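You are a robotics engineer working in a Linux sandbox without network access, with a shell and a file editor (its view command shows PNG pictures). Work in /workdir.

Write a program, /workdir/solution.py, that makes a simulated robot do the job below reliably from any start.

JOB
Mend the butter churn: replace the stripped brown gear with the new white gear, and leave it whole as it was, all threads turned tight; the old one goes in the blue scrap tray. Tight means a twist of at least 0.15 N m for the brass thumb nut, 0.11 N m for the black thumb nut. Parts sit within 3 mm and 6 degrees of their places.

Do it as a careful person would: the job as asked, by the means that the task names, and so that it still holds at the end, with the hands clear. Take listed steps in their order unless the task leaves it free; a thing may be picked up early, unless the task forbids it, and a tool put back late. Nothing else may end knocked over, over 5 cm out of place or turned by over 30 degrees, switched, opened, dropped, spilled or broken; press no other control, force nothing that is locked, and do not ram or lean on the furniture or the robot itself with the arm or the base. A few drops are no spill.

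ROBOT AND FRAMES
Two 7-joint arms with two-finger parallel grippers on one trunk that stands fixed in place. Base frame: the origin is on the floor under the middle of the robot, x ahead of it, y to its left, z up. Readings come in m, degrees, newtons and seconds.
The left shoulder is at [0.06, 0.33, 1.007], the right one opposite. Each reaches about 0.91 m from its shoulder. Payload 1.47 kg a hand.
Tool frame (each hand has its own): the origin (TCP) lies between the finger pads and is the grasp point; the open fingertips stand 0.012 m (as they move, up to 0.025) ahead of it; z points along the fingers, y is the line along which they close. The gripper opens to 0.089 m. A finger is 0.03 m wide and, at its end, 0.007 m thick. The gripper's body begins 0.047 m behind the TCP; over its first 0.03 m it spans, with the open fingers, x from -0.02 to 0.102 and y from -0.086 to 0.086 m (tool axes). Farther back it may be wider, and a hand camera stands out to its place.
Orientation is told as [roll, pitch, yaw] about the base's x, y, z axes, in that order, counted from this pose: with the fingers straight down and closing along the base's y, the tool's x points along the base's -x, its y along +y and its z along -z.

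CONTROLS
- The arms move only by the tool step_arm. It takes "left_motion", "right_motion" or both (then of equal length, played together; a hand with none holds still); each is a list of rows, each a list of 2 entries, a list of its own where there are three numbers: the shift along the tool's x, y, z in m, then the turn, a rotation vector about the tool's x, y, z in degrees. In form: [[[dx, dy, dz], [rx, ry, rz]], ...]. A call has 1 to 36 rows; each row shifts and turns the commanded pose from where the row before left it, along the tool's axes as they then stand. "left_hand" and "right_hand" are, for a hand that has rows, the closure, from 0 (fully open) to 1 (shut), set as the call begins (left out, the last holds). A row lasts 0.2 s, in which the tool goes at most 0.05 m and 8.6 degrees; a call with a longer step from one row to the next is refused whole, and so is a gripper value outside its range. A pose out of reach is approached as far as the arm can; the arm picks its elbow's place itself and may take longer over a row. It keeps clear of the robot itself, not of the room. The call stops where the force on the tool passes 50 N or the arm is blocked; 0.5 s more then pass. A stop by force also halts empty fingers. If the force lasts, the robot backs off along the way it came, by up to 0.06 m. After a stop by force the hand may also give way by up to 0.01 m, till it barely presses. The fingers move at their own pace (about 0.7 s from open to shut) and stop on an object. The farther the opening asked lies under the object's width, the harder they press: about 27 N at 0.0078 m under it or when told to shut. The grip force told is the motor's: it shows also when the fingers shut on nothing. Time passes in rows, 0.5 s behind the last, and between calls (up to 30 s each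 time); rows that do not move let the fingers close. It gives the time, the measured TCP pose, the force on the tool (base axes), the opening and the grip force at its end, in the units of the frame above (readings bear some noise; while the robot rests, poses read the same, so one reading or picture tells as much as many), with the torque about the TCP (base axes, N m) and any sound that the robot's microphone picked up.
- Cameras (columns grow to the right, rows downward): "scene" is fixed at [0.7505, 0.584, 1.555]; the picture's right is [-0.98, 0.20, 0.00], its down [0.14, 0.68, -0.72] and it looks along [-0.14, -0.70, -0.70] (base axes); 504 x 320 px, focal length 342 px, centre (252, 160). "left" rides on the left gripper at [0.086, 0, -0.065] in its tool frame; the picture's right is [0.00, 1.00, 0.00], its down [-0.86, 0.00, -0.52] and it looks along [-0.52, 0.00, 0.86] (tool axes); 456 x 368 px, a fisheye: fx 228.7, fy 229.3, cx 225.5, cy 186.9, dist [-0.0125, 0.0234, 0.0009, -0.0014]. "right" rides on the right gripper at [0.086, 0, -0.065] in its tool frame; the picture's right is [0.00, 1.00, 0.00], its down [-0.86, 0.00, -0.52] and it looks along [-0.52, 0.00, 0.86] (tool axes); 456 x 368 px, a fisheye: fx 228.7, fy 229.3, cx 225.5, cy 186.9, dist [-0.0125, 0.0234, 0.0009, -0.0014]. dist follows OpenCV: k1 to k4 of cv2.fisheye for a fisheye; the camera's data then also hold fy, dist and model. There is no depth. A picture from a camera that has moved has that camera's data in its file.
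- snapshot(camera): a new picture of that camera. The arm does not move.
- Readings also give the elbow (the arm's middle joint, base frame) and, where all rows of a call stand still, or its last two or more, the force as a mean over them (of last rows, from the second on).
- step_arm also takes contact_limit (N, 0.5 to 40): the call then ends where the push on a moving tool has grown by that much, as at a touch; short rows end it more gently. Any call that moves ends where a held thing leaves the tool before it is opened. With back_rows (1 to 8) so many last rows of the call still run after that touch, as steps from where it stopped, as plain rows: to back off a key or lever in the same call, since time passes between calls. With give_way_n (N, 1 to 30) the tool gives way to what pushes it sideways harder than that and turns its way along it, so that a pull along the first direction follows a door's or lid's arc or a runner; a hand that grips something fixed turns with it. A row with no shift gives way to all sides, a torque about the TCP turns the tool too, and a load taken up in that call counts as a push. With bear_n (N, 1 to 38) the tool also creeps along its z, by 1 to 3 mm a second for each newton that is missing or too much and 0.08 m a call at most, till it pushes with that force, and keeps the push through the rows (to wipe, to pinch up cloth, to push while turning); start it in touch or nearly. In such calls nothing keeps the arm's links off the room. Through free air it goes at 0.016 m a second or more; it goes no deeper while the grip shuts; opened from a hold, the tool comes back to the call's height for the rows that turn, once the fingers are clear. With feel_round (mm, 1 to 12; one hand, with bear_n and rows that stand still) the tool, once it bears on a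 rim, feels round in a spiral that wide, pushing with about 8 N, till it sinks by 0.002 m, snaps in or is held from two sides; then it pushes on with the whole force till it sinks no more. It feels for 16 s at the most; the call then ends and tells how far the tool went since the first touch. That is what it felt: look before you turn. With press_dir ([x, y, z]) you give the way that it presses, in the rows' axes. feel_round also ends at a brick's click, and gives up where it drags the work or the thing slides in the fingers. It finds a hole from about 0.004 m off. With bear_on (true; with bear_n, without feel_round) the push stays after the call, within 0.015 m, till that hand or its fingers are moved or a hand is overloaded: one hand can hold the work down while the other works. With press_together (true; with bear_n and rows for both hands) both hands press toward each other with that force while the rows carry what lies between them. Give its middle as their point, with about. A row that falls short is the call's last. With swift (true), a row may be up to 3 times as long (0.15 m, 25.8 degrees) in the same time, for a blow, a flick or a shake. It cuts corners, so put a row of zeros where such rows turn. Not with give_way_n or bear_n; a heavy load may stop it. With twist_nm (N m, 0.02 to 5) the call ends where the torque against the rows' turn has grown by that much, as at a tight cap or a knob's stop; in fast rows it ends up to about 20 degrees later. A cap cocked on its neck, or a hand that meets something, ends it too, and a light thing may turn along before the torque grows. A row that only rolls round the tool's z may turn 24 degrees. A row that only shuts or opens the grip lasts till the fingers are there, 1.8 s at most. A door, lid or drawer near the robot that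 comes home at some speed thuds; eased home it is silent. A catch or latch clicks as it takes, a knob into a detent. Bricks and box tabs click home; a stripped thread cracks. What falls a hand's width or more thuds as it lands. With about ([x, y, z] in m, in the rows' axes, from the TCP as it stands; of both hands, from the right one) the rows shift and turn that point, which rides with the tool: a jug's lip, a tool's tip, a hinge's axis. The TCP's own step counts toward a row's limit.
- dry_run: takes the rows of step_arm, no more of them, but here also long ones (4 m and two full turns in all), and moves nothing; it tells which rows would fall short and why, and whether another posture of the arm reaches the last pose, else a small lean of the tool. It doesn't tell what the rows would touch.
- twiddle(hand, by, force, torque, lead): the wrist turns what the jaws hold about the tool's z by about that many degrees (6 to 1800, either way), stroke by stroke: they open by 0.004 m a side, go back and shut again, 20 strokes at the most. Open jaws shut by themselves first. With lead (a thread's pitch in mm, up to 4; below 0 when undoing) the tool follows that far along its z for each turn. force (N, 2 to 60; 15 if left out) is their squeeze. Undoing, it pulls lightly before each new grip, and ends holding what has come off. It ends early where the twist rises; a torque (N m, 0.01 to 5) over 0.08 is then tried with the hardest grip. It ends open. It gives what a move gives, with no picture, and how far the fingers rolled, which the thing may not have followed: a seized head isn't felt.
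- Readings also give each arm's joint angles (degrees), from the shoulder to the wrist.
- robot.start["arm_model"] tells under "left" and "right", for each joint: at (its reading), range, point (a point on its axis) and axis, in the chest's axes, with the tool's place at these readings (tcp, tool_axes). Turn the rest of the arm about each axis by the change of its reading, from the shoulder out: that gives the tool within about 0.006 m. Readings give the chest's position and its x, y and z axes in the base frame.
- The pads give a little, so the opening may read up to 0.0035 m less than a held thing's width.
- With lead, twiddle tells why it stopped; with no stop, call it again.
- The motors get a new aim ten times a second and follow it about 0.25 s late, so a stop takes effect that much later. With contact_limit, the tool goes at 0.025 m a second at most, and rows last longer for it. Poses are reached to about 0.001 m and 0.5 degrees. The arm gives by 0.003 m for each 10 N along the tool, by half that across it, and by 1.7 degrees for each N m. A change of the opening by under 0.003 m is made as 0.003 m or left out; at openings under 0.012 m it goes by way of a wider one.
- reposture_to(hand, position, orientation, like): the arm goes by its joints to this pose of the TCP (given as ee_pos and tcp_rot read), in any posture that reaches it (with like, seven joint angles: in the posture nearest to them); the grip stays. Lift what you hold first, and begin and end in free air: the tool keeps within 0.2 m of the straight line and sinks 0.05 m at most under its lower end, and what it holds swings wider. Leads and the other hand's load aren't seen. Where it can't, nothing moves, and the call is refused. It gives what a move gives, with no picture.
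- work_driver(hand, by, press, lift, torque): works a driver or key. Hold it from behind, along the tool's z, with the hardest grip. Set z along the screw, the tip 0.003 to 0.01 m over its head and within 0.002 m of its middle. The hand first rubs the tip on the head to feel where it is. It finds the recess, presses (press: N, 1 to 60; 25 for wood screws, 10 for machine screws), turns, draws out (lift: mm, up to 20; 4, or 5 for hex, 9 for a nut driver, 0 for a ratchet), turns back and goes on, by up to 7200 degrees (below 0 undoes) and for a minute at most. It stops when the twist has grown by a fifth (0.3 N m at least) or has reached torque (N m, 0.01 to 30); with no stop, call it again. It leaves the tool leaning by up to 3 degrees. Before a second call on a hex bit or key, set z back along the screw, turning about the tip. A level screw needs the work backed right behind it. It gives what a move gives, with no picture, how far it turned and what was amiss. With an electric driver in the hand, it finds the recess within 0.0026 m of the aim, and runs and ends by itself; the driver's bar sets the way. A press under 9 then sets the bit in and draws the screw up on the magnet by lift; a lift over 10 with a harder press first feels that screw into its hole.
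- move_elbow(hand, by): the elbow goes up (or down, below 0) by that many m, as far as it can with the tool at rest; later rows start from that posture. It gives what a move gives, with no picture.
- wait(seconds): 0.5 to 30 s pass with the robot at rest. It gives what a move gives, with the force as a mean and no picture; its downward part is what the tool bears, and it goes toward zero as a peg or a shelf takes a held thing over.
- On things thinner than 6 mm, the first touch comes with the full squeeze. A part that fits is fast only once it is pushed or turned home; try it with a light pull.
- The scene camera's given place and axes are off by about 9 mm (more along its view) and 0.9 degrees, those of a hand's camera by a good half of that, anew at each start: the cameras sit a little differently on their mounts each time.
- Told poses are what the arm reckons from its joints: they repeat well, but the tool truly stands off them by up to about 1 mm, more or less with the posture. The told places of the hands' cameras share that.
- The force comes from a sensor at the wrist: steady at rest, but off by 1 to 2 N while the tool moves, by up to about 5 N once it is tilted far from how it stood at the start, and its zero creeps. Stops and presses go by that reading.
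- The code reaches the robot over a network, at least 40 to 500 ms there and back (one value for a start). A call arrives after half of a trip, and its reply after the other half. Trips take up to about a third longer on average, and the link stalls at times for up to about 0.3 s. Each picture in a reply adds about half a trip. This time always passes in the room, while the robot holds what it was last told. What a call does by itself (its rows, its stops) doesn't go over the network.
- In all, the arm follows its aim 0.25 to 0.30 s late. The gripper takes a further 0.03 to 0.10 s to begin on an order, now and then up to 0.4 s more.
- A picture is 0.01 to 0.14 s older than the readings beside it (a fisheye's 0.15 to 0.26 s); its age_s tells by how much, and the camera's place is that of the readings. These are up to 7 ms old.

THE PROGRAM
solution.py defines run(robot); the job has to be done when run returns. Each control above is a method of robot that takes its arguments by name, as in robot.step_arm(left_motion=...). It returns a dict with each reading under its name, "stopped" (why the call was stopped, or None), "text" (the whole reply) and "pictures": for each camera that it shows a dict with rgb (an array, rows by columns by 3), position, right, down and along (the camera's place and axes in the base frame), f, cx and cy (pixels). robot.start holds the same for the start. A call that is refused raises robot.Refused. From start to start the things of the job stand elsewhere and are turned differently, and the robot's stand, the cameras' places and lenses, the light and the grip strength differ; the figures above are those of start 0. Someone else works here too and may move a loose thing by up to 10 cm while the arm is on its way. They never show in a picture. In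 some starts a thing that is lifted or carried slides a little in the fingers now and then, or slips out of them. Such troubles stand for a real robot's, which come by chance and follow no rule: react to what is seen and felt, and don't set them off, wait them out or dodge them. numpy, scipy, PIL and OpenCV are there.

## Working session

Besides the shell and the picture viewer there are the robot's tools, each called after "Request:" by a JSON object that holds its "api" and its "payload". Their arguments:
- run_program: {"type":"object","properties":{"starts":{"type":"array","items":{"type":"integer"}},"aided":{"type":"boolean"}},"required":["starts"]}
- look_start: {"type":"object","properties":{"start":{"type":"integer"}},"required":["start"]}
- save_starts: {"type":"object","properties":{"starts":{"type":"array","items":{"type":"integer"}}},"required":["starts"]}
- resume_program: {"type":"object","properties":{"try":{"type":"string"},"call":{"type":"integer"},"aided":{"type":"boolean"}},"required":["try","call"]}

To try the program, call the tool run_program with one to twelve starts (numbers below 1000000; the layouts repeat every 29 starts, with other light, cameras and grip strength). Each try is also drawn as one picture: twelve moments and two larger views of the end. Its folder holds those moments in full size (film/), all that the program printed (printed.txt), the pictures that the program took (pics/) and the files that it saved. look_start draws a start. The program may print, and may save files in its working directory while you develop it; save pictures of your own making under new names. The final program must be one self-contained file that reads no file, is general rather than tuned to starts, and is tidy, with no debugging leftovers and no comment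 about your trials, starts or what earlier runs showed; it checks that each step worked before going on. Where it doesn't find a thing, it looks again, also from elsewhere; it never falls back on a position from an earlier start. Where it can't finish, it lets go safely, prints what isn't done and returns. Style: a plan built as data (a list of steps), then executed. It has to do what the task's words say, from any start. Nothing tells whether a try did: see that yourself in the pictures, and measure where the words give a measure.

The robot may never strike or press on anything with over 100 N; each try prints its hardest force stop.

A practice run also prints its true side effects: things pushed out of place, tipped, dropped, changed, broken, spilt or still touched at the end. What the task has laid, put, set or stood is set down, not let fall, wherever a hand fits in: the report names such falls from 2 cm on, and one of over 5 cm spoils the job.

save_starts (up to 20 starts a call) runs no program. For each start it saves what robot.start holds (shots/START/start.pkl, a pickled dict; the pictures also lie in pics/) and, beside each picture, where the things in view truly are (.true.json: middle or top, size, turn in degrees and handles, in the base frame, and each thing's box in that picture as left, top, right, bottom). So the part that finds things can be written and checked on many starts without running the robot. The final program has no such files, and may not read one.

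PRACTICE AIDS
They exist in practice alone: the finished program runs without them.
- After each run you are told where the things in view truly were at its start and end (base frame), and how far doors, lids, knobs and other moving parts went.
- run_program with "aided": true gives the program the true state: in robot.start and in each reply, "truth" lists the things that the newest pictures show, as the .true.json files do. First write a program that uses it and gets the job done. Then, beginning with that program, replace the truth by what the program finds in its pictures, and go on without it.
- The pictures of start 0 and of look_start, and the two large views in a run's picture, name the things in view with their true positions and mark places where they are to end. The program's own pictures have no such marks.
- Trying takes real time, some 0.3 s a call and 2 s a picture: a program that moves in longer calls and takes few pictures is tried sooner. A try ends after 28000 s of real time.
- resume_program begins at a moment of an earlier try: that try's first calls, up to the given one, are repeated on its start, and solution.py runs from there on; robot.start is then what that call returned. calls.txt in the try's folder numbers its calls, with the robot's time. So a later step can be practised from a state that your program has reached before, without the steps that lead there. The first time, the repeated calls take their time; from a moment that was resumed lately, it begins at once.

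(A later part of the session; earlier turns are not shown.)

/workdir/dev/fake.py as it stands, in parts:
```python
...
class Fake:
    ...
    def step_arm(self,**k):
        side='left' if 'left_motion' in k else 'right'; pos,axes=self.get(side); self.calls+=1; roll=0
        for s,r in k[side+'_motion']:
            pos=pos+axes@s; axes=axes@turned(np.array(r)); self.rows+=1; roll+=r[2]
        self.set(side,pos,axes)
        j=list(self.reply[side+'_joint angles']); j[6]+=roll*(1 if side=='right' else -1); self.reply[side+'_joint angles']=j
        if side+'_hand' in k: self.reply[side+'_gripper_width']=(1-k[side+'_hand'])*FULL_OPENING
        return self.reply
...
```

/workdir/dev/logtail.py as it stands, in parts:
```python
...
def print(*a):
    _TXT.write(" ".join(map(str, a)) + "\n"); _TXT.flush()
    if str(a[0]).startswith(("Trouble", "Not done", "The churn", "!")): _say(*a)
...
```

```bash
cd /workdir && cat dev/tr.sh; W=230 bash dev/tr.sh 034_start84 13 | head -130
```

```text
#!/bin/bash
# tr.sh RUN FROM_STEP [TO_STEP]
f=/workdir/runs/$1/trace.txt
sed -n "/== step $2 /,/== step ${3:-99} /p" $f | sed -E 's/right_hand|left_hand/h/; s/(0\.[0-9]{2})[0-9]{4,}/\1/g; s/ +/ /g; s/\[ /[/g; s/contact_limit/cl/; s/give_way_n/gw/; s/stopped in row/STOP/' | awk '/ snap /{print substr($0,1,'${W:-60}'); next} {print substr($0,1,210)}'
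== step 13 install ('black nut',)
#331 t774 r locate>go>move 6r {} p[0.6744 -0.3058 1.0422] r[0.2 0. -130.4] F[-0.5 -0.1 -0.3] T[0.02 -0.08 0. ] w0.012 j3 10.9 
#332 snap 0 attempt>install>locate>snap [buttec [0.728 -0.218 0.855] -105 0] [whiteg [0.711 -0.28 0.93] -106 1] [gearc [0.718 -0.256 0.917] -106 0] [churnc [0.702 -0.311 0.963] -106 4] [thumbn [0.727 -0.219 0.929] -74 0] [thumbn [
 search 0.7 [0.7191 -0.2492 0.7403 253.0548]
 fit 0.92 [0.7193 -0.2491 0.7403 253.1168] 
 note churn [0.7193 -0.2491 0.7403 253.1168]
#333 t778 r locate>go>move 18r {} p[0.605 -0.3734 0.8433] r[0. 0.1 130. ] F[-0.7 -0.1 -0.6] T[0.03 -0.1 0. ] w0.012 j3 -2.5 
#334 snap 1 install>pick>locate>snap [buttec [0.728 -0.218 0.855] -105 0] [whiteg [0.711 -0.28 0.93] -106 1] [gearc [0.718 -0.256 0.917] -106 0] [churnc [0.702 -0.311 0.963] -106 4] [thumbn [0.727 -0.219 0.929] -74 0] [thumbn [0.6
 search 0.93 [0.687 -0.4323 0.7403 0. ]
 fit 0.57 [0.6872 -0.4311 0.7403 0. ] 
 note black nut [0.6872 -0.4311 0.7403 0. ]
#335 t781 r come_down>go>move 7r {'h': 0.42} p[0.687 -0.4313 0.7993] r[0. 0.1 130. ] F[-0.8 0.3 -0.1] T[-0.02 -0.11 0. ] w0.0512 j3 -3.2 
#336 t783 r pick>come_down>move 8r {'cl': 5} p[0.6873 -0.4314 0.7683] r[0. 0.1 130. ] F[-0.4 -0.2 -0.4] T[0.03 -0.06 0. ] w0.0512 j3 -3.1 
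#337 t785 r pick>seize>grip 1r {'h': 1.0} p[0.6873 -0.4315 0.7684] r[0. 0.1 130. ] F[-0.2 -0.3 -0.4] T[0.05 -0.02 0. ] w0.0248 j3 -3.2 
#338 t786 r pick>centre>grip 1r {'h': 0.58} p[0.6873 -0.4315 0.7684] r[-0.1 0.2 130. ] F[-0.3 -0.1 -0.3] T[0.03 -0.04 0. ] w0.0372 j3 -3.1 
#339 t787 r pick>centre>roll 4r {} p[0.6874 -0.4313 0.7686] r[0.1 -0.1 -139.8] F[-0.5 0.1 -0.2] T[-0.01 -0.07 0. ] w0.0372 j3 13.8 
#340 t789 r centre>seize>grip 1r {'h': 1.0} p[0.6874 -0.4316 0.7688] r[0.1 -0.1 -140. ] F[-0.4 -0.1 0. ] T[0.02 -0.07 0. ] w0.0248 j3 13.8 
#341 t790 r install>pick>move 3r {} p[0.687 -0.4314 0.7937] r[0.1 -0.1 -140. ] F[-0.3 0. -0.7] T[0.01 -0.04 0. ] w0.0248 j3 14.2 
#342 t796 r insert>go>move 26r {} p[0.71 -0.279 1.0145] r[0.1 0. -20.9] F[-0.7 0.3 -0.6] T[-0.03 -0.11 0. ] w0.0248 j3 32.9 
#343 t799 r insert>feel>move 18r {'cl': 3} p[0.7108 -0.2794 0.9958] r[0.1 0. -20.4] F[-0.8 0.1 -3.5] T[0.02 -0.17 0. ] w0.0248 j3 36.1 STOP 11 (right hand): the force on the tool changed by as mu
#344 t808 r install>start_thread>roll 36r {'gw': 1, 'bear_n': 4, 'twist_nm': 0.08} p[0.71 -0.2792 0.9945] r[0.1 -0.1 29.2] F[-0.2 -0.7 3.8] T[0.05 -0.15 -0.03] w0.0248 j3 -15.9 
#345 t810 r on_thread>feel>move 8r {'cl': 3.5} p[0.7101 -0.2792 0.9945] r[0.1 0.4 29.5] F[-0.4 -0.1 -1.9] T[0.13 -0.08 -0.02] w0.0248 j3 -15.8 
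#346 t818 r install>start_thread>roll 36r {'gw': 1} p[0.7097 -0.279 0.9959] r[-0.2 -0.1 -20.2] F[-0.3 0. -0.5] T[0.01 -0.08 0. ] w0.0248 j3 31.5 
#347 t827 r install>start_thread>roll 36r {'gw': 1, 'bear_n': 4, 'twist_nm': 0.08} p[0.7099 -0.2791 0.9947] r[0.3 -0.6 29.5] F[0.9 -0.6 3.1] T[0. -0.03 0. ] w0.0248 j3 -19.3 
#348 t829 r on_thread>feel>move 8r {'cl': 3.5} p[0.7101 -0.2791 0.9947] r[0.4 -0.4 29.4] F[-1.1 0.2 -2.3] T[-0.16 -0.2 -0.02] w0.0248 j3 -19.2 
#349 t837 r install>start_thread>roll 36r {'gw': 1} p[0.7101 -0.2796 0.9964] r[0.8 0.8 -20.4] F[-0.1 0.1 -0.5] T[-0.01 -0.02 0. ] w0.0248 j3 29.2 
#350 t846 r install>start_thread>roll 36r {'gw': 1, 'bear_n': 4, 'twist_nm': 0.08} p[0.7102 -0.2794 0.9943] r[0.2 0. 29.5] F[-0.9 0.1 3.8] T[-0.01 -0.09 0.01] w0.0248 j3 -21.3 
#351 t848 r on_thread>feel>move 8r {'cl': 3.5} p[0.7102 -0.2794 0.9943] r[0.2 0. 29.5] F[0. 0.2 -3.5] T[0.01 -0.09 -0.01] w0.0248 j3 -21.3 
#352 t856 r install>start_thread>roll 36r {'gw': 1} p[0.7096 -0.2796 0.9983] r[0.4 0.5 -20.4] F[-0.8 0.2 -0.6] T[-0.02 -0.11 0. ] w0.0248 j3 27.5 
#353 t857 r start_thread>feel>move 4r {'cl': 8} p[0.7097 -0.2798 1.0076] r[0.4 0.5 -20.4] F[-0.2 0.3 -0.6] T[-0.04 -0.03 -0.01] w0.0248 j3 27.4 
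Trouble at 'screw on the black nut': the black nut doesn't catch its thread
== step 13 install ('black nut',)
#354 t866 r put>go>move 32r {} p[0.6404 -0.4228 0.8881] r[-0.2 0.2 130.1] F[-0.6 0. 0. ] T[0.01 -0.08 0. ] w0.0248 j3 -1.3 
#355 t867 r put>go>move 3r {} p[0.6854 -0.4302 0.797 ] r[-0.2 0.2 130.1] F[-0.8 -0.2 -0.7] T[0.03 -0.11 0. ] w0.0248 j3 -1.3 
#356 t870 r put>feel>move 10r {'cl': 3} p[0.6854 -0.43 0.7684] r[-0.2 0.2 130.1] F[-0.3 -0.1 0.2] T[-0.02 -0.04 0. ] w0.0248 j3 -1.4 STOP 10 (right hand): the force on the tool changed by as mu
#357 t871 r put>release>grip 1r {'h': 0.42} p[0.6854 -0.4299 0.7684] r[-0.2 0.2 130.1] F[-0.8 0. -0.3] T[0.01 -0.1 -0.01] w0.0516 j3 -1.4 
#358 t872 r put>release>move 1r {} p[0.6855 -0.4303 0.7997] r[-0.2 0.2 130.1] F[-0.4 -0.1 -0.2] T[0.02 -0.07 -0.01] w0.0516 j3 -1.5 
#359 t877 r locate>go>move 20r {} p[0.6748 -0.305 1.0419] r[0.1 0.1 -130.5] F[-0.8 -0.2 -0.4] T[0.03 -0.12 0. ] w0.0516 j3 13.0 
#360 snap 2 attempt>install>locate>snap [buttec [0.725 -0.218 0.855] -104 0] [whiteg [0.709 -0.28 0.93] -106 1] [gearc [0.715 -0.256 0.917] -105 0] [churnc [0.701 -0.311 0.963] -106 4] [thumbn [0.724 -0.219 0.929] -74 0] [thumbn [
 search 0.7 [0.7173 -0.2491 0.7403 253.1168]
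 fit 0.91 [0.7166 -0.2495 0.7403 253.7847] 
 note churn [0.7166 -0.2495 0.7403 253.7847]
#361 t882 r locate>go>move 18r {} p[0.604 -0.3732 0.843 ] r[0. 0.1 130.1] F[-0.4 0.2 -0.7] T[-0.03 -0.06 -0.01] w0.0516 j3 -0.6 
#362 snap 3 install>pick>locate>snap [buttec [0.725 -0.218 0.855] -104 0] [whiteg [0.709 -0.28 0.93] -106 1] [gearc [0.715 -0.256 0.917] -105 0] [churnc [0.701 -0.311 0.963] -106 4] [thumbn [0.724 -0.219 0.929] -74 0] [thumbn [0.6
 search 0.93 [0.6854 -0.432 0.7403 0. ]
 fit 0.57 [0.686 -0.4307 0.7403 0. ] 
 note black nut [0.686 -0.4307 0.7403 0. ]
#363 t884 r come_down>go>move 7r {'h': 0.42} p[0.686 -0.4314 0.799 ] r[0. 0. 130.1] F[-0.7 0. -0.8] T[0. -0.1 0. ] w0.0516 j3 -1.6 
#364 t886 r pick>come_down>move 8r {'cl': 5} p[0.686 -0.4312 0.7681] r[0. 0.1 130.1] F[-0.5 0. -0.2] T[0.01 -0.07 0. ] w0.0516 j3 -1.6 
#365 t887 r pick>seize>grip 1r {'h': 1.0} p[0.686 -0.4313 0.7683] r[0. 0.1 130.1] F[-0.6 0.3 -0.2] T[-0.05 -0.08 0. ] w0.0248 j3 -1.6 
#366 t888 r pick>centre>grip 1r {'h': 0.58} p[0.686 -0.4313 0.7683] r[0. 0.1 130.1] F[-0.7 0.1 -0.2] T[-0.01 -0.1 0. ] w0.0376 j3 -1.6 
#367 t890 r pick>centre>roll 4r {} p[0.686 -0.4304 0.7686] r[0.1 0. -139.9] F[-0.7 -0.1 -0.4] T[0.02 -0.1 -0.01] w0.0376 j3 16.8 
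#368 t891 r centre>seize>grip 1r {'h': 1.0} p[0.686 -0.4305 0.7688] r[0.1 0.1 -139.9] F[-0.4 -0.2 0.1] T[0.01 -0.07 -0.01] w0.0248 j3 16.8 
#369 t892 r install>pick>move 3r {} p[0.6858 -0.4313 0.7931] r[0.1 0.1 -140. ] F[-0.8 0.1 -0.7] T[0. -0.11 -0.01] w0.0248 j3 17.3 
#370 t898 r insert>go>move 24r {} p[0.7075 -0.2796 1.0149] r[-0.2 0. -20.6] F[-0.9 0.1 -0.3] T[0. -0.14 0. ] w0.0248 j3 37.1 
#371 t901 r insert>feel>move 19r {'cl': 3} p[0.7077 -0.2798 0.9957] r[-0.1 0.1 -20.6] F[-0.6 0.3 0.1] T[0.01 -0.13 0. ] w0.0244 j3 37.2 STOP 12 (right hand): the force on the tool changed by as mu
#372 t911 r install>start_thread>roll 36r {'gw': 1, 'bear_n': 4, 'twist_nm': 0.08} p[0.7079 -0.2803 0.9943] r[0.3 0.2 29.2] F[0. -0.4 3. ] T[-0.06 -0.2 0.02] w0.0244 j3 -15.0 
#373 t913 r on_thread>feel>move 8r {'cl': 3.5} p[0.7078 -0.2803 0.9943] r[0.3 0.1 29.1] F[-0.2 -0.3 -0.7] T[0. -0.13 -0.02] w0.0244 j3 -15.0 STOP 8 (right hand): the force on the tool changed by as muc
#374 t914 r start_thread>on_thread>move 1r {} p[0.7079 -0.2804 0.9943] r[0.5 0.2 29.6] F[1. -0.6 -1.2] T[-0.15 -0.21 -0.03] w0.0244 j3 -14.9 
#375 t915 r screw_down>regrip>grip 1r {'h': 0.58} p[0.7068 -0.2798 0.9945] r[0.4 0.2 29.6] F[-0.7 0.1 -0.5] T[-0.02 -0.1 0. ] w0.0368 j3 -14.9 
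#376 t916 r screw_down>regrip>move 1r {} p[0.707 -0.2798 0.9953] r[0.4 0.2 29.6] F[-0.7 0.3 -0.5] T[-0.05 -0.1 0. ] w0.0368 j3 -14.9 
#377 t920 r screw_down>regrip>roll 14r {} p[0.7072 -0.2797 0.9948] r[-0.1 0.6 -20.7] F[-0.8 0.1 -0.5] T[-0.02 -0.12 0. ] w0.0368 j3 32.3 
#378 t921 r screw_down>regrip>move 3r {} p[0.7086 -0.2805 0.9952] r[-0.1 0.6 -21. ] F[-0.8 0.4 -0.4] T[-0.05 -0.12 0. ] w0.0368 j3 32.1 
#379 t923 r regrip>seize>comply 6r {'gw': 1, 'h': 1.0} p[0.7082 -0.28 0.9948] r[-0.3 0.3 -21. ] F[-2.2 1.7 -0.5] T[-0.01 -0.07 0. ] w0.0248 j3 32.1 
#380 t931 r install>screw_down>roll 36r {'gw': 1, 'bear_n': 12, 'twist_nm': 0.08} p[0.7078 -0.2804 0.9929] r[-0.1 -0.7 29.5] F[-0.5 1.2 10.7] T[-0.07 -0.1 -0.01] w0.0248 j3 -19.4 
#381 t933 r screw_down>regrip>grip 1r {'h': 0.58} p[0.7078 -0.2804 0.993 ] r[-0.2 -0.7 29.4] F[-0.8 0.2 -0.7] T[-0.03 -0.11 0. ] w0.0368 j3 -19.4 
#382 t934 r screw_down>regrip>move 1r {} p[0.7059 -0.2789 0.9835] r[0.6 0.3 29.4] F[-0.8 0.3 0.3] T[-0.04 -0.12 -0.01] w0.0368 j3 -19.2 
#383 t937 r screw_down>regrip>roll 14r {} p[0.7059 -0.2791 0.9834] r[-0.1 0.3 -20.3] F[-0.8 0.6 -0.1] T[-0.09 -0.13 0. ] w0.0368 j3 29.9 
#384 t938 r screw_down>regrip>move 3r {} p[0.7076 -0.2806 0.9939] r[-0.3 -0.1 -20.3] F[-0.7 0.3 -0.6] T[-0.04 -0.1 0. ] w0.0368 j3 29.7 
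#385 t941 r regrip>seize>comply 6r {'gw': 1, 'h': 1.0} p[0.7079 -0.2798 0.9943] r[-0.2 -0.1 -20.3] F[-1.3 1. -0.6] T[-0.02 -0.12 0.02] w0.0248 j3 29.7 
#386 t949 r install>screw_down>roll 36r {'gw': 1, 'bear_n': 12, 'twist_nm': 0.08} p[0.7077 -0.2804 0.993 ] r[-0.2 -0.3 29.6] F[-1.4 0.4 11.7] T[-0.08 -0.1 0.02] w0.0248 j3 -21.4 
#387 t950 r screw_down>regrip>grip 1r {'h': 0.58} p[0.7077 -0.2804 0.9929] r[-0.1 -0.3 29.6] F[-0.9 0.7 -0.2] T[-0.1 -0.14 0. ] w0.0376 j3 -21.4 
#388 t951 r screw_down>regrip>move 1r {} p[0.7066 -0.2803 0.9823] r[0.2 0.3 29.1] F[-0.8 0.4 -0.6] T[-0.05 -0.11 0. ] w0.0376 j3 -21.4 
#389 t955 r screw_down>regrip>roll 14r {} p[0.7068 -0.2798 0.9827] r[-0.2 0.4 -20.3] F[-0.7 0.2 -0.5] T[-0.03 -0.1 -0.01] w0.0376 j3 28.4 
#390 t956 r screw_down>regrip>move 3r {} p[0.7083 -0.2794 0.9945] r[-0.1 0.2 -20.5] F[-0.9 0.3 -0.5] T[-0.04 -0.12 0. ] w0.0376 j3 28.2 
#391 t958 r regrip>seize>comply 6r {'gw': 1, 'h': 1.0} p[0.7078 -0.2799 0.9939] r[-0.1 0.2 -20.5] F[-0.8 -0.1 -0.5] T[-0.03 -0.09 0. ] w0.0248 j3 28.2 
#392 t966 r install>screw_down>roll 36r {'gw': 1, 'bear_n': 12, 'twist_nm': 0.08} p[0.7079 -0.2804 0.9924] r[0.1 -0.4 29.5] F[-0.5 0.3 12. ] T[0.02 -0.06 0.02] w0.0248 j3 -22.4 
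#393 t968 r screw_down>regrip>grip 1r {'h': 0.58} p[0.7079 -0.2804 0.9924] r[0.1 -0.4 29.5] F[-0.9 0.5 -0.5] T[-0.07 -0.12 0. ] w0.0368 j3 -22.4 
#394 t969 r screw_down>regrip>move 1r {} p[0.7069 -0.2796 0.9827] r[0.4 0.2 29.5] F[-1.1 0.3 -0.4] T[-0.04 -0.16 0. ] w0.0368 j3 -22.3 
#395 t972 r screw_down>regrip>roll 14r {} p[0.707 -0.2803 0.9818] r[-0.2 0.5 -20.5] F[-0.4 -0.1 0.2] T[0.01 -0.06 -0.01] w0.0368 j3 27.5 
#396 t973 r screw_down>regrip>move 3r {} p[0.7079 -0.2802 0.9928] r[-0.4 0.1 -20.7] F[-0.6 0.5 -0.4] T[-0.08 -0.09 0. ] w0.0368 j3 27.3 
#397 t976 r regrip>seize>comply 6r {'gw': 1, 'h': 1.0} p[0.7079 -0.2799 0.9926] r[-0.3 0.1 -20.7] F[0.1 1.7 -0.5] T[-0.02 -0.1 0. ] w0.0244 j3 27.3 
#398 t984 r install>screw_down>roll 36r {'gw': 1, 'bear_n': 12, 'twist_nm': 0.08} p[0.7076 -0.2803 0.9909] r[-0.7 -0.7 29.3] F[-1.5 0. 11.7] T[-0.07 -0.08 0.01] w0.0244 j3 -23.4 
#399 t986 r screw_down>regrip>grip 1r {'h': 0.58} p[0.7076 -0.2804 0.9908] r[-0.7 -0.7 29.3] F[-0.9 0.3 -0.5] T[-0.03 -0.12 0. ] w0.0368 j3 -23.4 
#400 t987 r screw_down>regrip>move 1r {} p[0.7063 -0.2791 0.981 ] r[-0.4 -0.1 29.3] F[-1. 0.2 -0.5] T[-0.02 -0.15 -0.01] w0.0368 j3 -23.3 
#401 t990 r screw_down>regrip>roll 14r {} p[0.7062 -0.2792 0.9806] r[0. -0.2 -20.2] F[-0.8 -0.1 -0.3] T[0.02 -0.12 -0.01] w0.0368 j3 27.2 
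#402 t991 r screw_down>regrip>move 3r {} p[0.7087 -0.2801 0.9912] r[0.2 0.3 -20.4] F[-0.9 0.3 -0.4] T[-0.05 -0.14 0. ] w0.0368 j3 26.9 
#403 t994 r regrip>seize>comply 6r {'gw': 1, 'h': 1.0} p[0.7086 -0.2802 0.9911] r[0.2 0.3 -20.4] F[-1. 0. -0.4] T[-0.05 -0.13 0.01] w0.0244 j3 26.9 
#404 t1001 r install>screw_down>roll 36r {'gw': 1, 'bear_n': 12, 'twist_nm': 0.08} p[0.708 -0.2802 0.9893] r[-0.4 -0.8 29.4] F[0.1 -0.4 12.7] T[-0.05 -0.09 0.02] w0.0244 j3 -23.7 
#405 t1003 r screw_down>regrip>grip 1r {'h': 0.58} p[0.7079 -0.2802 0.9893] r[-0.3 -0.8 29.4] F[-0.7 0.3 -0.6] T[-0.04 -0.1 -0.01] w0.0368 j3 -23.7 
#406 t1004 r screw_down>regrip>move 1r {} p[0.7063 -0.2802 0.9802] r[0. 0. 29.4] F[-1. 0.7 -0.2] T[-0.1 -0.15 0. ] w0.0368 j3 -23.6 
#407 t1007 r screw_down>regrip>roll 14r {} p[0.7067 -0.2809 0.9801] r[0.2 0.2 -20.4] F[-1. 0.2 -0.5] T[-0.04 -0.14 0. ] w0.0368 j3 27.0 
#408 t1008 r screw_down>regrip>move 3r {} p[0.7081 -0.2798 0.9904] r[0.2 0.2 -20.6] F[-1. 0.4 -0.7] T[-0.06 -0.14 0. ] w0.0368 j3 26.8 
#409 t1011 r regrip>seize>comply 6r {'gw': 1, 'h': 1.0} p[0.708 -0.2798 0.9905] r[0.2 0.2 -20.6] F[-0.8 0.2 -0.3] T[-0.08 -0.1 0. ] w0.0248 j3 26.8 
#410 t1019 r install>screw_down>roll 36r {'gw': 1, 'bear_n': 12, 'twist_nm': 0.08} p[0.7079 -0.2803 0.9891] r[-0.2 -0.3 57.1] F[-0.7 1.4 -0.5] T[-0.07 -0.15 -0.1 ] w0.0248 j3 -19.3 STOP 32 (right hand): the tor
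#411 t1020 r screw_down>regrip>grip 1r {'h': 0.58} p[0.7079 -0.2803 0.9891] r[-0.2 -0.3 57.1] F[-1. 0.2 -0.7] T[-0.02 -0.14 0. ] w0.0368 j3 -19.3 
#412 t1021 r screw_down>regrip>move 1r {} p[0.7081 -0.2806 0.9901] r[-0.2 -0.3 57.1] F[-0.8 0.4 -0.9] T[-0.05 -0.12 0. ] w0.0368 j3 -19.3 
#413 t1023 r screw_down>regrip>roll 9r {} p[0.7086 -0.2816 0.9903] r[0.1 0.5 -115.4] F[-0.6 0.6 -0.6] T[-0.07 -0.08 -0.01] w0.0368 j3 11.1 
#414 t1024 r screw_down>regrip>move 3r {} p[0.7084 -0.2801 0.9902] r[-0.1 0. -115.5] F[-1. 0.5 -0.7] T[-0.07 -0.14 0. ] w0.0368 j3 10.9 
#415 t1026 r regrip>seize>comply 6r {'gw': 1, 'h': 1.0} p[0.7083 -0.28 0.9902] r[-0.1 0. -115.5] F[-1.6 0.6 -0.5] T[-0.04 -0.1 0.02] w0.0248 j3 11.0 
#416 t1028 r screw_down>tighten>roll 4r {'bear_n': 12} p[0.7081 -0.2801 0.9901] r[0.3 0.3 -119.1] F[-5.5 -0.4 12.3] T[-0.09 0.08 0.1 ] w0.0248 j3 10.4 
#417 t1029 r screw_down>tighten>roll 4r {'bear_n': 12} p[0.7082 -0.28 0.9901] r[0.2 0.2 -123.1] F[-6.1 -0.2 12.4] T[-0.02 0.04 0.11] w0.0248 j3 9.7 
#418 t1031 r screw_down>tighten>roll 4r {'bear_n': 12} p[0.7082 -0.28 0.99 ] r[0.3 0.3 -127.1] F[-5.9 0. 11. ] T[-0.03 -0.05 0.16] w0.0248 j3 9.1 
#419 t1032 r screw_down>tighten>roll 4r {'bear_n': 12} p[0.7083 -0.2799 0.9899] r[0.3 0.2 -131. ] F[-6.5 0.1 12.1] T[-0.07 -0.07 0.15] w0.0248 j3 8.4 
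#420 t1034 r screw_down>tighten>roll 4r {'bear_n': 12} p[0.7083 -0.2799 0.9898] r[0.3 0.3 -135.2] F[-6.1 -0.2 11.9] T[-0.07 -0.04 0.17] w0.0248 j3 7.7 
#421 t1035 r screw_down>tighten>roll 4r {'bear_n': 12} p[0.7084 -0.2799 0.9894] r[0.2 0.5 -138.9] F[-5.3 -0.1 11.6] T[-0.1 -0.06 0.2 ] w0.0248 j3 7.2 
twists [0. 0.1 0.11 0.16 0.15 0.17 0.2 ]
 note churn [0.7171 -0.2497 0.7403 253.7847]
#422 t1037 r install>release>grip 1r {'h': 0.42} p[0.7083 -0.2799 0.9895] r[0.2 0.5 -138.8] F[-0.8 0.4 -0.6] T[-0.06 -0.12 0. ] w0.0512 j3 7.2 
#423 t1038 r install>release>move 1r {} p[0.7088 -0.2802 0.9982] r[0.2 0. -139.4] F[-0.9 0.3 -0.9] T[-0.03 -0.13 0. ] w0.0512 j3 7.0 
#424 t1040 r feel_top>go>move 4r {'h': 0.86} p[0.7078 -0.2798 1.015 ] r[-0.2 0. -139.3] F[-0.7 0.5 -0.7] T[-0.07 -0.1 0. ] w0.012 j3 7.1 
#425 t1043 r feel_top>feel>move 17r {'cl': 2.5} p[0.7079 -0.2794 1.0023] r[-0.2 0. -139.3] F[-0.8 0.3 0.3] T[-0.04 -0.12 0. ] w0.012 j3 7.1 STOP 12 (right hand): the force on the tool changed by as mu
#426 t1044 r install>feel_top>move 1r {} p[0.7079 -0.2797 1.0137] r[-0.2 0.1 -139.3] F[-0.6 0.3 -0.8] T[-0.03 -0.09 0. ] w0.012 j3 7.1 
above black nut 0.1
== step 14 point_crank ()
#427 t1047 r locate>go>move 11r {} p[0.6523 -0.2377 1.0422] r[-0.1 0. 163.5] F[-0.8 0.1 -0.8] T[-0.01 -0.11 -0.01] w0.012 j3 -0.5 
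#428 snap 4 point_crank>read_crank>locate>snap [buttec [0.724 -0.218 0.855] -104 0] [whiteg [0.709 -0.281 0.93] -107 0] [gearc [0.714 -0.257 0.917] -105 0] [churnc [0.7 -0.311 0.963] -108 3] [thumbn [0.723 -0.22 0.929] -73 0] [thu
 search 0.84 [0.7171 -0.2497 0.7403 253.7847]
 fit 0.91 [0.7158 -0.2499 0.7403 253.9846] 
 note churn [0.7158 -0.2499 0.7403 253.9846]
 search 0.91 [0.7071 -0.2802 0.9423 255. ]
 fit 0.62 [0.7071 -0.2802 0.9423 253.4184] 
! crank -0.6
== step 15 clear_hands ()
#429 t1048 l clear_hands>go>move 3r {} p[0.3891 0.28 1.1266] r[-0.1 0.1 -179.8] F[0.4 -0.1 0.3] T[0.04 0.09 -0.01] w0.0468 j3 -6.9 
#430 t1051 r clear_hands>go>move 10r {} p[0.39 -0.28 1.1272] r[-0.1 -0.1 180. ] F[-0.8 0.2 -0.8] T[-0.01 -0.11 0. ] w0.012 j3 -0.4 
The churn is mended.
```

```bash
cd /workdir && ls runs/034_start84; sed -n '343,346p;380,383p' runs/034_start84/calls.txt | cut -c1-600; grep -l "catch its thread" runs/*/trace.txt; grep -h -A1 "start_thread>roll.*bear_n" runs/033_*/trace.txt | sed -E 's/ +/ /g' | cut -c1-230 | head -70
```

```text
calls.txt
ckpt.pkl
film
film.png
log.pkl
pics
printed.txt
solution.py
trace.txt
343 798.8 s step_arm
344 807.5 s step_arm
345 809.7 s step_arm
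346 817.6 s step_arm
380 931.3 s step_arm
381 932.8 s step_arm
382 933.6 s step_arm
383 937.3 s step_arm
runs/034_start84/trace.txt
#297 t671 r install>start_thread>roll 36r {'give_way_n': 1, 'bear_n': 4, 'twist_nm': 0.08} p[ 0.6447 -0.1417 0.9535] r[-0.3 -0.5 42.6] F[0.2 0.1 4.1] T[-0.06 0.16 0.01] w0.0235 j3 -45.3 
#298 t673 r on_thread>feel>move 8r {'contact_limit': 3.5} p[ 0.6446 -0.1417 0.9535] r[-0.3 -0.5 42.7] F[ 0.9 0.3 -0.6] T[-0.03 0.14 -0.02] w0.0235 j3 -45.2 stopped in row 8 (right hand): the force on the tool changed by as muc
--
#388 t886 r install>start_thread>roll 36r {'give_way_n': 1, 'bear_n': 4, 'twist_nm': 0.08} p[ 0.6612 -0.2019 0.9938] r[-0.2 -0.1 36.5] F[2.1 1.2 3. ] T[-0.12 0.04 0. ] w0.0248 j3 -30.9 
#389 t888 r on_thread>feel>move 8r {'contact_limit': 3.5} p[ 0.6613 -0.2019 0.9938] r[ 0. 0. 36.7] F[-0.1 0.7 -0.6] T[-0.1 0.08 -0.02] w0.0248 j3 -30.8 stopped in row 8 (right hand): the force on the tool changed by as muc
--
#242 t573 r install>start_thread>roll 36r {'give_way_n': 1, 'bear_n': 4, 'twist_nm': 0.08} p[ 0.692 -0.2008 0.9544] r[ 0. -0.5 36.5] F[-0.2 0.9 3.3] T[-0.01 -0.01 0.01] w0.0237 j3 -28.5 
#243 t575 r on_thread>feel>move 8r {'contact_limit': 3.5} p[ 0.692 -0.2008 0.9544] r[ 0.1 -0.5 36.4] F[-0.8 -0.2 -0.5] T[-0.02 -0.06 -0.02] w0.0237 j3 -28.5 stopped in row 8 (right hand): the force on the tool changed by as muc
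--
#329 t789 r install>start_thread>roll 36r {'give_way_n': 1, 'bear_n': 4, 'twist_nm': 0.08} p[ 0.7 -0.2627 0.995 ] r[-0.2 -0.2 30.6] F[ 0.4 -0.3 3.6] T[0.06 0.02 0.02] w0.0248 j3 -30.4 
#330 t791 r on_thread>feel>move 8r {'contact_limit': 3.5} p[ 0.7 -0.2627 0.995 ] r[-0.2 -0.1 30.9] F[-1. -0.5 -0.5] T[ 0.08 -0.02 -0.01] w0.0248 j3 -30.3 stopped in row 8 (right hand): the force on the tool changed by as muc
--
#265 t644 r install>start_thread>roll 36r {'give_way_n': 1, 'bear_n': 4, 'twist_nm': 0.08} p[ 0.6816 -0.2468 0.954 ] r[ 0. -0.5 32.4] F[-1.7 1.3 3.2] T[-0.19 -0.27 0. ] w0.0235 j3 -32.1 
#266 t647 r on_thread>feel>move 8r {'contact_limit': 3.5} p[ 0.6816 -0.2468 0.9541] r[ 0. -0.6 32.7] F[-1.6 0.7 -1.1] T[-0.09 -0.16 -0.03] w0.0235 j3 -32.0 stopped in row 8 (right hand): the force on the tool changed by as muc
--
#247 t641 r install>start_thread>roll 36r {'give_way_n': 1, 'bear_n': 4, 'twist_nm': 0.08} p[ 0.6899 -0.0981 0.9543] r[-0.4 -0.7 45.1] F[-0.2 0.5 3. ] T[ 0.06 -0.12 0.01] w0.0235 j3 -21.7 
#248 t644 r on_thread>feel>move 8r {'contact_limit': 3.5} p[ 0.6898 -0.0981 0.9543] r[-0.4 -0.7 45. ] F[-0.4 0.1 -0.4] T[ 0.06 -0.13 -0.01] w0.0235 j3 -21.7 stopped in row 8 (right hand): the force on the tool changed by as muc
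--
#344 t877 r install>start_thread>roll 36r {'give_way_n': 1, 'bear_n': 4, 'twist_nm': 0.08} p[ 0.6933 -0.1614 0.9948] r[-0.2 -0.4 40.1] F[-2.3 -0.4 4.4] T[-0.06 -0.15 -0.04] w0.0249 j3 -27.5 
#345 t880 r on_thread>feel>move 8r {'contact_limit': 3.5} p[ 0.6932 -0.1614 0.9948] r[-0.2 -0.4 40.1] F[-0.5 0.2 -2.4] T[-0.02 -0.11 -0.03] w0.0249 j3 -27.5 
--
#347 t897 r install>start_thread>roll 36r {'give_way_n': 1, 'bear_n': 4, 'twist_nm': 0.08} p[ 0.693 -0.1615 0.9946] r[-0.1 -0.4 39.8] F[2.8 0.9 4.1] T[-0.03 -0.02 -0.03] w0.0249 j3 -24.9 
#348 t900 r on_thread>feel>move 8r {'contact_limit': 3.5} p[ 0.693 -0.1615 0.9946] r[-0.1 -0.5 39.7] F[ 1.7 0.9 -1.7] T[-0.01 -0.18 -0.02] w0.0249 j3 -24.9 
--
#350 t919 r install>start_thread>roll 36r {'give_way_n': 1, 'bear_n': 4, 'twist_nm': 0.08} p[ 0.6928 -0.1617 0.9946] r[ 0. -0.3 39.3] F[ 0.5 -0.7 2.7] T[ 0.04 -0.11 0.01] w0.0249 j3 -23.4 
#351 t920 r on_thread>feel>move 8r {'contact_limit': 3.5} p[ 0.6928 -0.1617 0.9946] r[ 0. -0.1 39.5] F[-0.5 0.1 -0.2] T[-0.03 -0.09 -0.03] w0.0249 j3 -23.3 stopped in row 3 (right hand): the force on the tool changed by as muc
--
#232 t642 r install>start_thread>roll 36r {'give_way_n': 1, 'bear_n': 4, 'twist_nm': 0.08} p[ 0.6692 -0.1462 0.9539] r[-0.1 -0.5 41.8] F[-0.5 0.2 3.1] T[-0.09 -0.15 -0.02] w0.0237 j3 -17.9 
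#233 t644 r on_thread>feel>move 8r {'contact_limit': 3.5} p[ 0.6692 -0.1462 0.9539] r[-0.2 -0.5 41.8] F[-0.2 0.9 0. ] T[-0.07 -0.12 -0.04] w0.0237 j3 -17.9 stopped in row 3 (right hand): the force on the tool changed by as muc
--
#330 t900 r install>start_thread>roll 36r {'give_way_n': 1, 'bear_n': 4, 'twist_nm': 0.08} p[ 0.7024 -0.2001 0.9937] r[ 0. -0.2 36.3] F[0.6 1.4 3.3] T[-0.2 -0.12 -0.02] w0.0243 j3 -16.2 
#331 t903 r on_thread>feel>move 8r {'contact_limit': 3.5} p[ 0.7026 -0.2001 0.9938] r[ 0.1 -0.1 36.3] F[-1. 1.4 -2.3] T[-0.27 -0.21 -0.01] w0.0243 j3 -16.2 
--
#333 t920 r install>start_thread>roll 36r {'give_way_n': 1, 'bear_n': 4, 'twist_nm': 0.08} p[ 0.7023 -0.2003 0.9937] r[ 0. -0.5 36.1] F[-0.9 0.7 3.9] T[ 0.01 0.01 -0.02] w0.025 j3 -19.0 
#334 t922 r on_thread>feel>move 8r {'contact_limit': 3.5} p[ 0.7024 -0.2003 0.9937] r[ 0. -0.2 36.3] F[-0.1 0.8 -1.9] T[-0.05 -0.13 -0.05] w0.025 j3 -18.9 
--
#336 t939 r install>start_thread>roll 36r {'give_way_n': 1, 'bear_n': 4, 'twist_nm': 0.08} p[ 0.7024 -0.1998 0.9935] r[-0.1 0. 36. ] F[0.8 0.6 2.9] T[ 0.03 -0.14 -0.02] w0.025 j3 -20.6 
#337 t941 r on_thread>feel>move 8r {'contact_limit': 3.5} p[ 0.7023 -0.1999 0.9935] r[ 0. 0. 35.9] F[-0.6 0.4 -0.4] T[-0.09 -0.13 -0.02] w0.025 j3 -20.6 stopped in row 5 (right hand): the force on the tool changed by as muc
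--
#261 t606 r install>start_thread>roll 36r {'give_way_n': 1, 'bear_n': 4, 'twist_nm': 0.08} p[ 0.6788 -0.0327 0.9541] r[-0.1 -0.4 50.8] F[ 0.2 -0.1 3.2] T[ 0.06 -0.01 -0.05] w0.0236 j3 -21.0 
#262 t608 r on_thread>feel>move 8r {'contact_limit': 3.5} p[ 0.6788 -0.0327 0.9541] r[-0.1 -0.3 50.9] F[-0.9 -0.4 -0.6] T[ 0.04 -0.02 -0.05] w0.0236 j3 -20.9 stopped in row 7 (right hand): the force on the tool changed by as muc
--
#370 t845 r install>start_thread>roll 36r {'give_way_n': 1, 'bear_n': 4, 'twist_nm': 0.08} p[ 0.6539 -0.0907 0.9941] r[ 0.2 0.2 47. ] F[-0.5 0. 4. ] T[ 0.07 -0.1 0. ] w0.0248 j3 -37.4 
#371 t847 r on_thread>feel>move 8r {'contact_limit': 3.5} p[ 0.6539 -0.0907 0.9941] r[ 0.2 0.2 47.2] F[-0.9 -0.1 0.3] T[ 0.03 -0.09 -0.04] w0.0248 j3 -37.3 stopped in row 7 (right hand): the force on the tool changed by as muc
--
#240 t578 r install>start_thread>roll 36r {'give_way_n': 1, 'bear_n': 4, 'twist_nm': 0.08} p[ 0.6327 -0.098 0.9541] r[-0.2 -0.5 47. ] F[-1.6 0.2 4.9] T[-0.03 0.02 0.02] w0.0236 j3 -13.4 
#241 t581 r on_thread>feel>move 8r {'contact_limit': 3.5} p[ 0.6327 -0.098 0.9541] r[-0.2 -0.5 47. ] F[-0.8 0.2 -1.2] T[-0.01 -0.06 -0.02] w0.0236 j3 -13.3 stopped in row 8 (right hand): the force on the tool changed by as muc
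--
#329 t794 r install>start_thread>roll 36r {'give_way_n': 1, 'bear_n': 4, 'twist_nm': 0.08} p[ 0.6637 -0.1527 0.9945] r[-0.2 -0.4 41.6] F[0.7 0.9 3.9] T[ 0.05 -0.03 0.01] w0.0244 j3 -26.6 
#330 t797 r on_thread>feel>move 8r {'contact_limit': 3.5} p[ 0.6639 -0.1526 0.9946] r[-0.2 0. 41.6] F[-0.5 0.2 -2.8] T[-0.02 -0.09 -0.02] w0.0244 j3 -26.6 
--
#332 t815 r install>start_thread>roll 36r {'give_way_n': 1, 'bear_n': 4, 'twist_nm': 0.08} p[ 0.6638 -0.1528 0.9946] r[ 0. -0.3 41.3] F[0.4 0.7 3.3] T[ 0.07 -0.07 0.01] w0.0244 j3 -23.9 
#333 t817 r on_thread>feel>move 8r {'contact_limit': 3.5} p[ 0.6638 -0.1528 0.9946] r[ 0. 0. 41.4] F[-0.1 -0.1 -0.4] T[ 0.12 -0.09 0. ] w0.0244 j3 -23.8 stopped in row 8 (right hand): the force on the tool changed by as muc
--
#249 t646 r install>start_thread>roll 36r {'give_way_n': 1, 'bear_n': 4, 'twist_nm': 0.08} p[ 0.673 -0.0217 0.9545] r[-0.2 0.1 51.3] F[-0.2 1.5 3.2] T[-0.23 -0.09 0.01] w0.0238 j3 -25.7 
#250 t649 r on_thread>feel>move 8r {'contact_limit': 3.5} p[ 0.6731 -0.0217 0.9545] r[-0.2 0.2 51.5] F[-1.2 1.1 -1. ] T[-0.22 -0.07 -0.03] w0.0238 j3 -25.6 stopped in row 8 (right hand): the force on the tool changed by as muc
--
#356 t900 r install>start_thread>roll 36r {'give_way_n': 1, 'bear_n': 4, 'twist_nm': 0.08} p[ 0.6525 -0.0802 0.9939] r[ 0. 0. 47.6] F[-0.3 1.7 4.1] T[-0.26 -0.05 -0.01] w0.025 j3 -20.3 
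#357 t903 r on_thread>feel>move 8r {'contact_limit': 3.5} p[ 0.6526 -0.0802 0.9939] r[ 0.1 -0.1 47.9] F[-1.5 1.8 -0.6] T[-0.41 -0.16 -0.04] w0.025 j3 -20.2 stopped in row 8 (right hand): the force on the tool changed by as muc
--
#251 t619 r install>start_thread>roll 36r {'give_way_n': 1, 'bear_n': 4, 'twist_nm': 0.08} p[ 0.6287 -0.1401 0.9544] r[ 0.1 -0.1 43.5] F[1.7 1.1 2.6] T[-0.03 -0.03 0.03] w0.0235 j3 -15.6 
#252 t621 r on_thread>feel>move 8r {'contact_limit': 3.5} p[ 0.6277 -0.1399 0.9544] r[ 0.1 0. 43.5] F[-1.2 0.8 -0.1] T[-0.01 0.04 0.03] w0.0235 j3 -15.5 stopped in row 8 (right hand): the force on the tool changed by as muc
--
#344 t848 r install>start_thread>roll 36r {'give_way_n': 1, 'bear_n': 4, 'twist_nm': 0.08} p[ 0.6235 -0.2015 0.9955] r[-0.3 -0.2 37.7] F[0.9 0.8 3.7] T[-0.04 0.03 0.05] w0.0244 j3 -8.1 
#345 t850 r on_thread>feel>move 8r {'contact_limit': 3.5} p[ 0.6236 -0.2015 0.9955] r[-0.1 0.1 37.6] F[ 1.9 0.8 -0.9] T[0.04 0.05 0. ] w0.0244 j3 -8.1 stopped in row 8 (right hand): the force on the tool changed by as muc
--
#252 t596 r install>start_thread>roll 36r {'give_way_n': 1, 'bear_n': 4, 'twist_nm': 0.08} p[ 0.7241 -0.2218 0.9539] r[-0.3 0. 34.1] F[1.2 0.4 3.4] T[ 0.08 -0.06 0.02] w0.0237 j3 -23.7 
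#253 t598 r on_thread>feel>move 8r {'contact_limit': 3.5} p[ 0.7241 -0.2219 0.9539] r[-0.3 -0.1 34.1] F[-0.3 0.1 -0.3] T[ 0.07 -0.13 -0.02] w0.0237 j3 -23.7 stopped in row 3 (right hand): the force on the tool changed by as muc
--
#347 t813 r install>start_thread>roll 36r {'give_way_n': 1, 'bear_n': 4, 'twist_nm': 0.08} p[ 0.7104 -0.2805 0.9945] r[ 0.2 -0.5 29.2] F[-1.8 -0.3 4.1] T[-0.06 -0.15 0.01] w0.0248 j3 -15.5 
```

```bash
cd /workdir && grep -h "^twists" runs/033_*/trace.txt | head -30; cat > solution.py <<'EOF'
import numpy as np
S=[[0,0,0],[0,0,0]]
def run(robot):
    def go(tag, rows, text=False, **k):
        r = robot.step_arm(right_motion=rows, **k)
        print(tag, r["right_ee_pos"], r["right_tcp_rot"], r["right_force"], r["right_ft_torque"], (r["stopped"] or "")[:40])
        if text: print(r["text"][:900])
        return r
    for i in range(6):
        go("gw1 bear12", [[[0,0,0],[0,0,2]]]*2+[S]*2, give_way_n=1, bear_n=12, text=i==0)
    go("comply", [S]*4, give_way_n=1, text=True)
    go("comply", [S]*4, give_way_n=1)
    go("open", [S], right_hand=0.58)
    go("up1", [[[0,0,-0.001],[0,0,0]]])
    go("seize", [S]*6, give_way_n=1, right_hand=1.0)
    for i in range(3):
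        go("gw3 bear12", [[[0,0,0],[0,0,2]]]*2+[S]*2, give_way_n=3, bear_n=12)
    go("still", [S]*2)
    go("open", [S], right_hand=0.58)
    go("up1", [[[0,0,-0.001],[0,0,0]]])
EOF
```

```text
twists [0.   0.13 0.14 0.15 0.19 0.23 0.27]
twists [0.   0.13 0.16 0.19]
twists [0.   0.24 0.21]
twists [0.   0.16 0.17]
twists [0.   0.27 0.27]
twists [0.   0.09 0.13 0.16 0.2  0.23]
twists [0.   0.12 0.17 0.18]
twists [0.   0.15 0.2  0.14 0.12 0.13 0.12 0.21 0.22]
twists [0.   0.13 0.16 0.19]
twists [0.   0.21 0.21]
twists [0.   0.16 0.19]
twists [0.   0.11 0.17 0.2  0.24]
twists [0.   0.14 0.16 0.19]
twists [0.   0.25 0.25]
twists [0.   0.13 0.16 0.19]
twists [0.   0.11 0.17 0.19 0.23 0.26]
twists [0.   0.13 0.14 0.2  0.17]
twists [0.   0.21 0.23]
twists [ 0.    0.08  0.12  0.14  0.09  0.05  0.14  0.12 -0.02  0.15  0.06  0.04  0.1   0.13  0.05 -0.01 -0.03  0.01  0.05  0.05]
twists [0.   0.25 0.24]
twists [0.   0.11 0.13 0.18 0.19]
twists [0.   0.18 0.24 0.24]
twists [0.   0.14 0.18 0.19]
```

Request:
{"api": "resume_program", "payload": {"try": "034_start84", "call": 415, "aided": true}}

```text
start 84: the program ran to its end; ended at 1056 s after 17 calls; force stops 0; side effects: none; picture: runs/035_start84/film.png
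truly, at the start (base frame, m): butter churn middle [0.724, -0.221, 0.855], turned -101.0 degrees; new white gear middle [0.745, -0.052, 0.77], turned -133.0 degrees; gear cover middle [0.717, -0.259, 0.917], turned -101.0 degrees; churn crank middle [0.706, -0.315, 0.963], turned -101.0 degrees; brass thumb nut middle [0.724, -0.222, 0.929], turned -101.0 degrees; black thumb nut middle [0.712, -0.284, 0.969], turned -101.0 degrees; stripped brown gear middle [0.712, -0.284, 0.93], turned -101.0 degrees; churn scrap top [0.692, 0.225, 0.744], turned -75.0 degrees
truly, at the end (base frame, m): butter churn middle [0.724, -0.218, 0.855], turned -104.0 degrees; new white gear middle [0.709, -0.281, 0.93], turned -107.0 degrees; gear cover middle [0.715, -0.257, 0.917], turned -105.0 degrees; churn crank middle [0.7, -0.311, 0.964], turned -108.0 degrees; brass thumb nut middle [0.724, -0.219, 0.929], turned -73.0 degrees; black thumb nut middle [0.709, -0.281, 0.969], turned 178.0 degrees; stripped brown gear middle [0.691, 0.224, 0.774], turned -14.0 degrees; churn scrap top [0.692, 0.225, 0.744], turned -75.0 degrees; butter churn leaflet middle [1.072, -0.265, 0.873], turned -83.0 degrees
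3]
right joints allow a turn about the tool's z of: [240.0, -130.0]
chest position: [-0.0002, 0.0001, 1.007]
chest axes: [[1.0, 0.0, 0.0003], [0.0, 1.0, -0.0001], [-0.0003, 0.0001, 1.0]]
gw1 bear12 [0.7081, -0.2805, 0.9891] [0.0, 0.7, -125.1] [-0.4, 0.2, 12.2] [-0.08, -0.09, 0.08] 
gw1 bear12 [0.7081, -0.2804, 0.9889] [0.3, 0.7, -129.0] [-2.0, 0.6, 12.7] [-0.06, -0.07, 0.09] 
gw1 bear12 [0.7083, -0.2804, 0.9888] [0.3, 0.4, -132.7] [-0.3, 0.4, 12.0] [-0.09, -0.13, 0.06] 
gw1 bear12 [0.7082, -0.2805, 0.9883] [0.1, 0.7, -136.4] [0.1, -0.1, 11.0] [-0.05, -0.17, 0.12] 
gw1 bear12 [0.7082, -0.2804, 0.9883] [0.1, 0.5, -140.1] [0.2, -0.3, 11.2] [-0.01, -0.07, 0.03] 
comply [0.7083, -0.2804, 0.9883] [-0.1, 0.3, -140.2] [0.5, 0.4, 2.1] [-0.01, -0.31, -0.01] 
time: 1042.9
left_ee_pos: [0.3891, 0.28, 1.1266]
left_tcp_rot: [-0.1, 0.1, -179.8]
left_force: [0.5, -0.3, 0.4]
left_mean force: [0.49, -0.2, 0.29]
left_ft_torque: [0.06, 0.1, -0.01]
left_gripper_width: 0.0468
left_grip_force: 0.0
left_joint angles: [18.3, -27.0, -6.9, 116.1, -3.3, 90.7, 12.4]
left_elbow: [-0.0201, 0.363, 1.2921]
right_ee_pos: [0.7083, -0.2804, 0.9883]
right_tcp_rot: [-0.1, 0.3, -140.2]
right_force: [0.5, 0.4, 2.1]
right_mean force: [0.2, 0.28, 4.71]
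right_ft_torque: [-0.01, -0.31, -0.01]
right_gripper_width: 0.0248
right_grip_force: 27.6
right_joint angles: [0.2, 38.7, 7.1, 59.1, -4.2, 82.2, -33.5]
right_elbow: [0.2839, -0.3229, 1.2029]
right joints allow a turn about the tool's z of: [220.0, -150.0]
chest position: [0.0001, -0.0, 1.007]
chest axes: [[1.0, 0.0, 0.0], [0.0, 1.0, 0.0], [0.0, 0.0, 1.0]]
comply [0.7083, -0.2804, 0.9883] [0.0, 0.3, -140.2] [-0.5, 0.5, 1.9] [-0.02, -0.17, 0.0] 
open [0.7083, -0.2802, 0.9872] [0.0, 0.3, -140.2] [-0.6, 0.3, -0.5] [-0.04, -0.09, 0.0] 
up1 [0.7082, -0.2801, 0.9882] [0.0, 0.4, -140.2] [-0.6, 0.1, -1.0] [0.0, -0.09, 0.0] 
seize [0.7082, -0.2802, 0.9882] [0.0, 0.4, -140.2] [-0.5, 0.1, -0.9] [-0.02, -0.09, -0.01] 
gw3 bear12 [0.7082, -0.2802, 0.9881] [0.1, 0.7, -143.6] [-3.1, 0.5, 12.1] [-0.01, -0.01, 0.15] 
gw3 bear12 [0.7082, -0.2801, 0.988] [0.0, 0.7, -147.2] [-3.6, 1.1, 12.1] [-0.05, -0.07, 0.3] 
gw3 bear12 [0.7085, -0.28, 0.9877] [-0.1, 0.7, -151.1] [-3.7, 0.7, 11.9] [-0.01, -0.14, 0.26] 
still [0.7085, -0.28, 0.9877] [-0.2, 0.8, -151.2] [-3.5, 0.7, 11.8] [0.03, -0.13, 0.19] 
open [0.7084, -0.2801, 0.9877] [-0.2, 0.8, -151.2] [-1.0, 0.3, -0.8] [-0.03, -0.14, 0.0] 
up1 [0.7079, -0.2812, 0.9787] [-0.4, 0.2, -151.2] [-0.7, 0.0, -0.4] [0.01, -0.11, -0.01]
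```

```bash
cd /workdir && cat > /tmp/exp_head.py <<'EOF'
import numpy as np
S=[[0,0,0],[0,0,0]]
def run(robot):
    def tr():
        t = {x["name"]: x for x in robot.snapshot(camera="scene").get("truth") or []}
        return " ".join(f"{n.split()[0][:5]} {t[n].get('yaw')}" for n in ("butter churn","churn crank","black thumb nut") if n in t)
    def go(tag, rows, **k):
        r = robot.step_arm(right_motion=rows, **k)
        print(tag, r["right_ee_pos"][2], r["right_tcp_rot"][2], r["right_force"], r["right_ft_torque"][2], r["right_gripper_width"], (r["stopped"] or "")[:20], tr())
        return r
    print(tr())
    R=[[[0,0,0],[0,0,2]]]*2+[S]*2
EOF
cat /tmp/exp_head.py - > solution.py <<'EOF'
    for i in range(7):
        go("gw3 bear12", R, give_way_n=3, bear_n=12)
    go("comply", [S]*4, give_way_n=1)
    go("open", [S], right_hand=0.58)
EOF
```

```text
(no output)
```

Request:
{"api": "resume_program", "payload": {"try": "034_start84", "call": 415, "aided": true}}

```text
start 84: the program ran to its end; ended at 1048 s after 19 calls; force stops 0; side effects: none; picture: runs/036_start84/film.png
truly, at the start (base frame, m): butter churn middle [0.724, -0.221, 0.855], turned -101.0 degrees; new white gear middle [0.745, -0.052, 0.77], turned -133.0 degrees; gear cover middle [0.717, -0.259, 0.917], turned -101.0 degrees; churn crank middle [0.706, -0.315, 0.963], turned -101.0 degrees; brass thumb nut middle [0.724, -0.222, 0.929], turned -101.0 degrees; black thumb nut middle [0.712, -0.284, 0.969], turned -101.0 degrees; stripped brown gear middle [0.712, -0.284, 0.93], turned -101.0 degrees; churn scrap top [0.692, 0.225, 0.744], turned -75.0 degrees
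truly, at the end (base frame, m): butter churn middle [0.724, -0.218, 0.855], turned -104.0 degrees; new white gear middle [0.709, -0.281, 0.93], turned -107.0 degrees; gear cover middle [0.715, -0.257, 0.917], turned -105.0 degrees; churn crank middle [0.7, -0.311, 0.964], turned -107.0 degrees; brass thumb nut middle [0.724, -0.219, 0.929], turned -73.0 degrees; black thumb nut middle [0.709, -0.281, 0.969], turned 179.0 degrees; stripped brown gear middle [0.691, 0.224, 0.774], turned -14.0 degrees; churn scrap top [0.692, 0.225, 0.744], turned -75.0 degrees; butter churn leaflet middle [1.072, -0.265, 0.873], turned -83.0 degrees
butte -104.0 churn -107.0 black -163.0
gw3 bear12 0.9892 -121.5 [-6.0, -0.4, 12.2] 0.08 0.0244  butte -104.0 churn -107.0 black -166.0
gw3 bear12 0.9892 -125.1 [-2.3, 0.4, 11.3] 0.12 0.0244  butte -104.0 churn -107.0 black -169.0
gw3 bear12 0.9889 -129.0 [-1.6, 0.7, 11.3] 0.12 0.0244  butte -104.0 churn -107.0 black -171.0
gw3 bear12 0.9886 -133.2 [-2.2, 0.6, 12.1] 0.07 0.0248  butte -104.0 churn -107.0 black -172.0
gw3 bear12 0.9883 -137.1 [-1.9, 0.4, 11.2] 0.15 0.0248  butte -104.0 churn -108.0 black -174.0
gw3 bear12 0.9882 -140.8 [-1.6, 0.0, 11.3] 0.16 0.0248  butte -104.0 churn -107.0 black -178.0
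gw3 bear12 0.9882 -144.7 [-2.7, 0.8, 11.1] 0.19 0.0248  butte -104.0 churn -107.0 black 179.0
comply 0.9882 -144.7 [1.5, 1.2, 1.6] 0.02 0.0248  butte -104.0 churn -107.0 black 179.0
open 0.9859 -144.7 [-0.8, 0.1, -1.0] 0.0 0.0376  butte -104.0 churn -107.0 black 179.0
```

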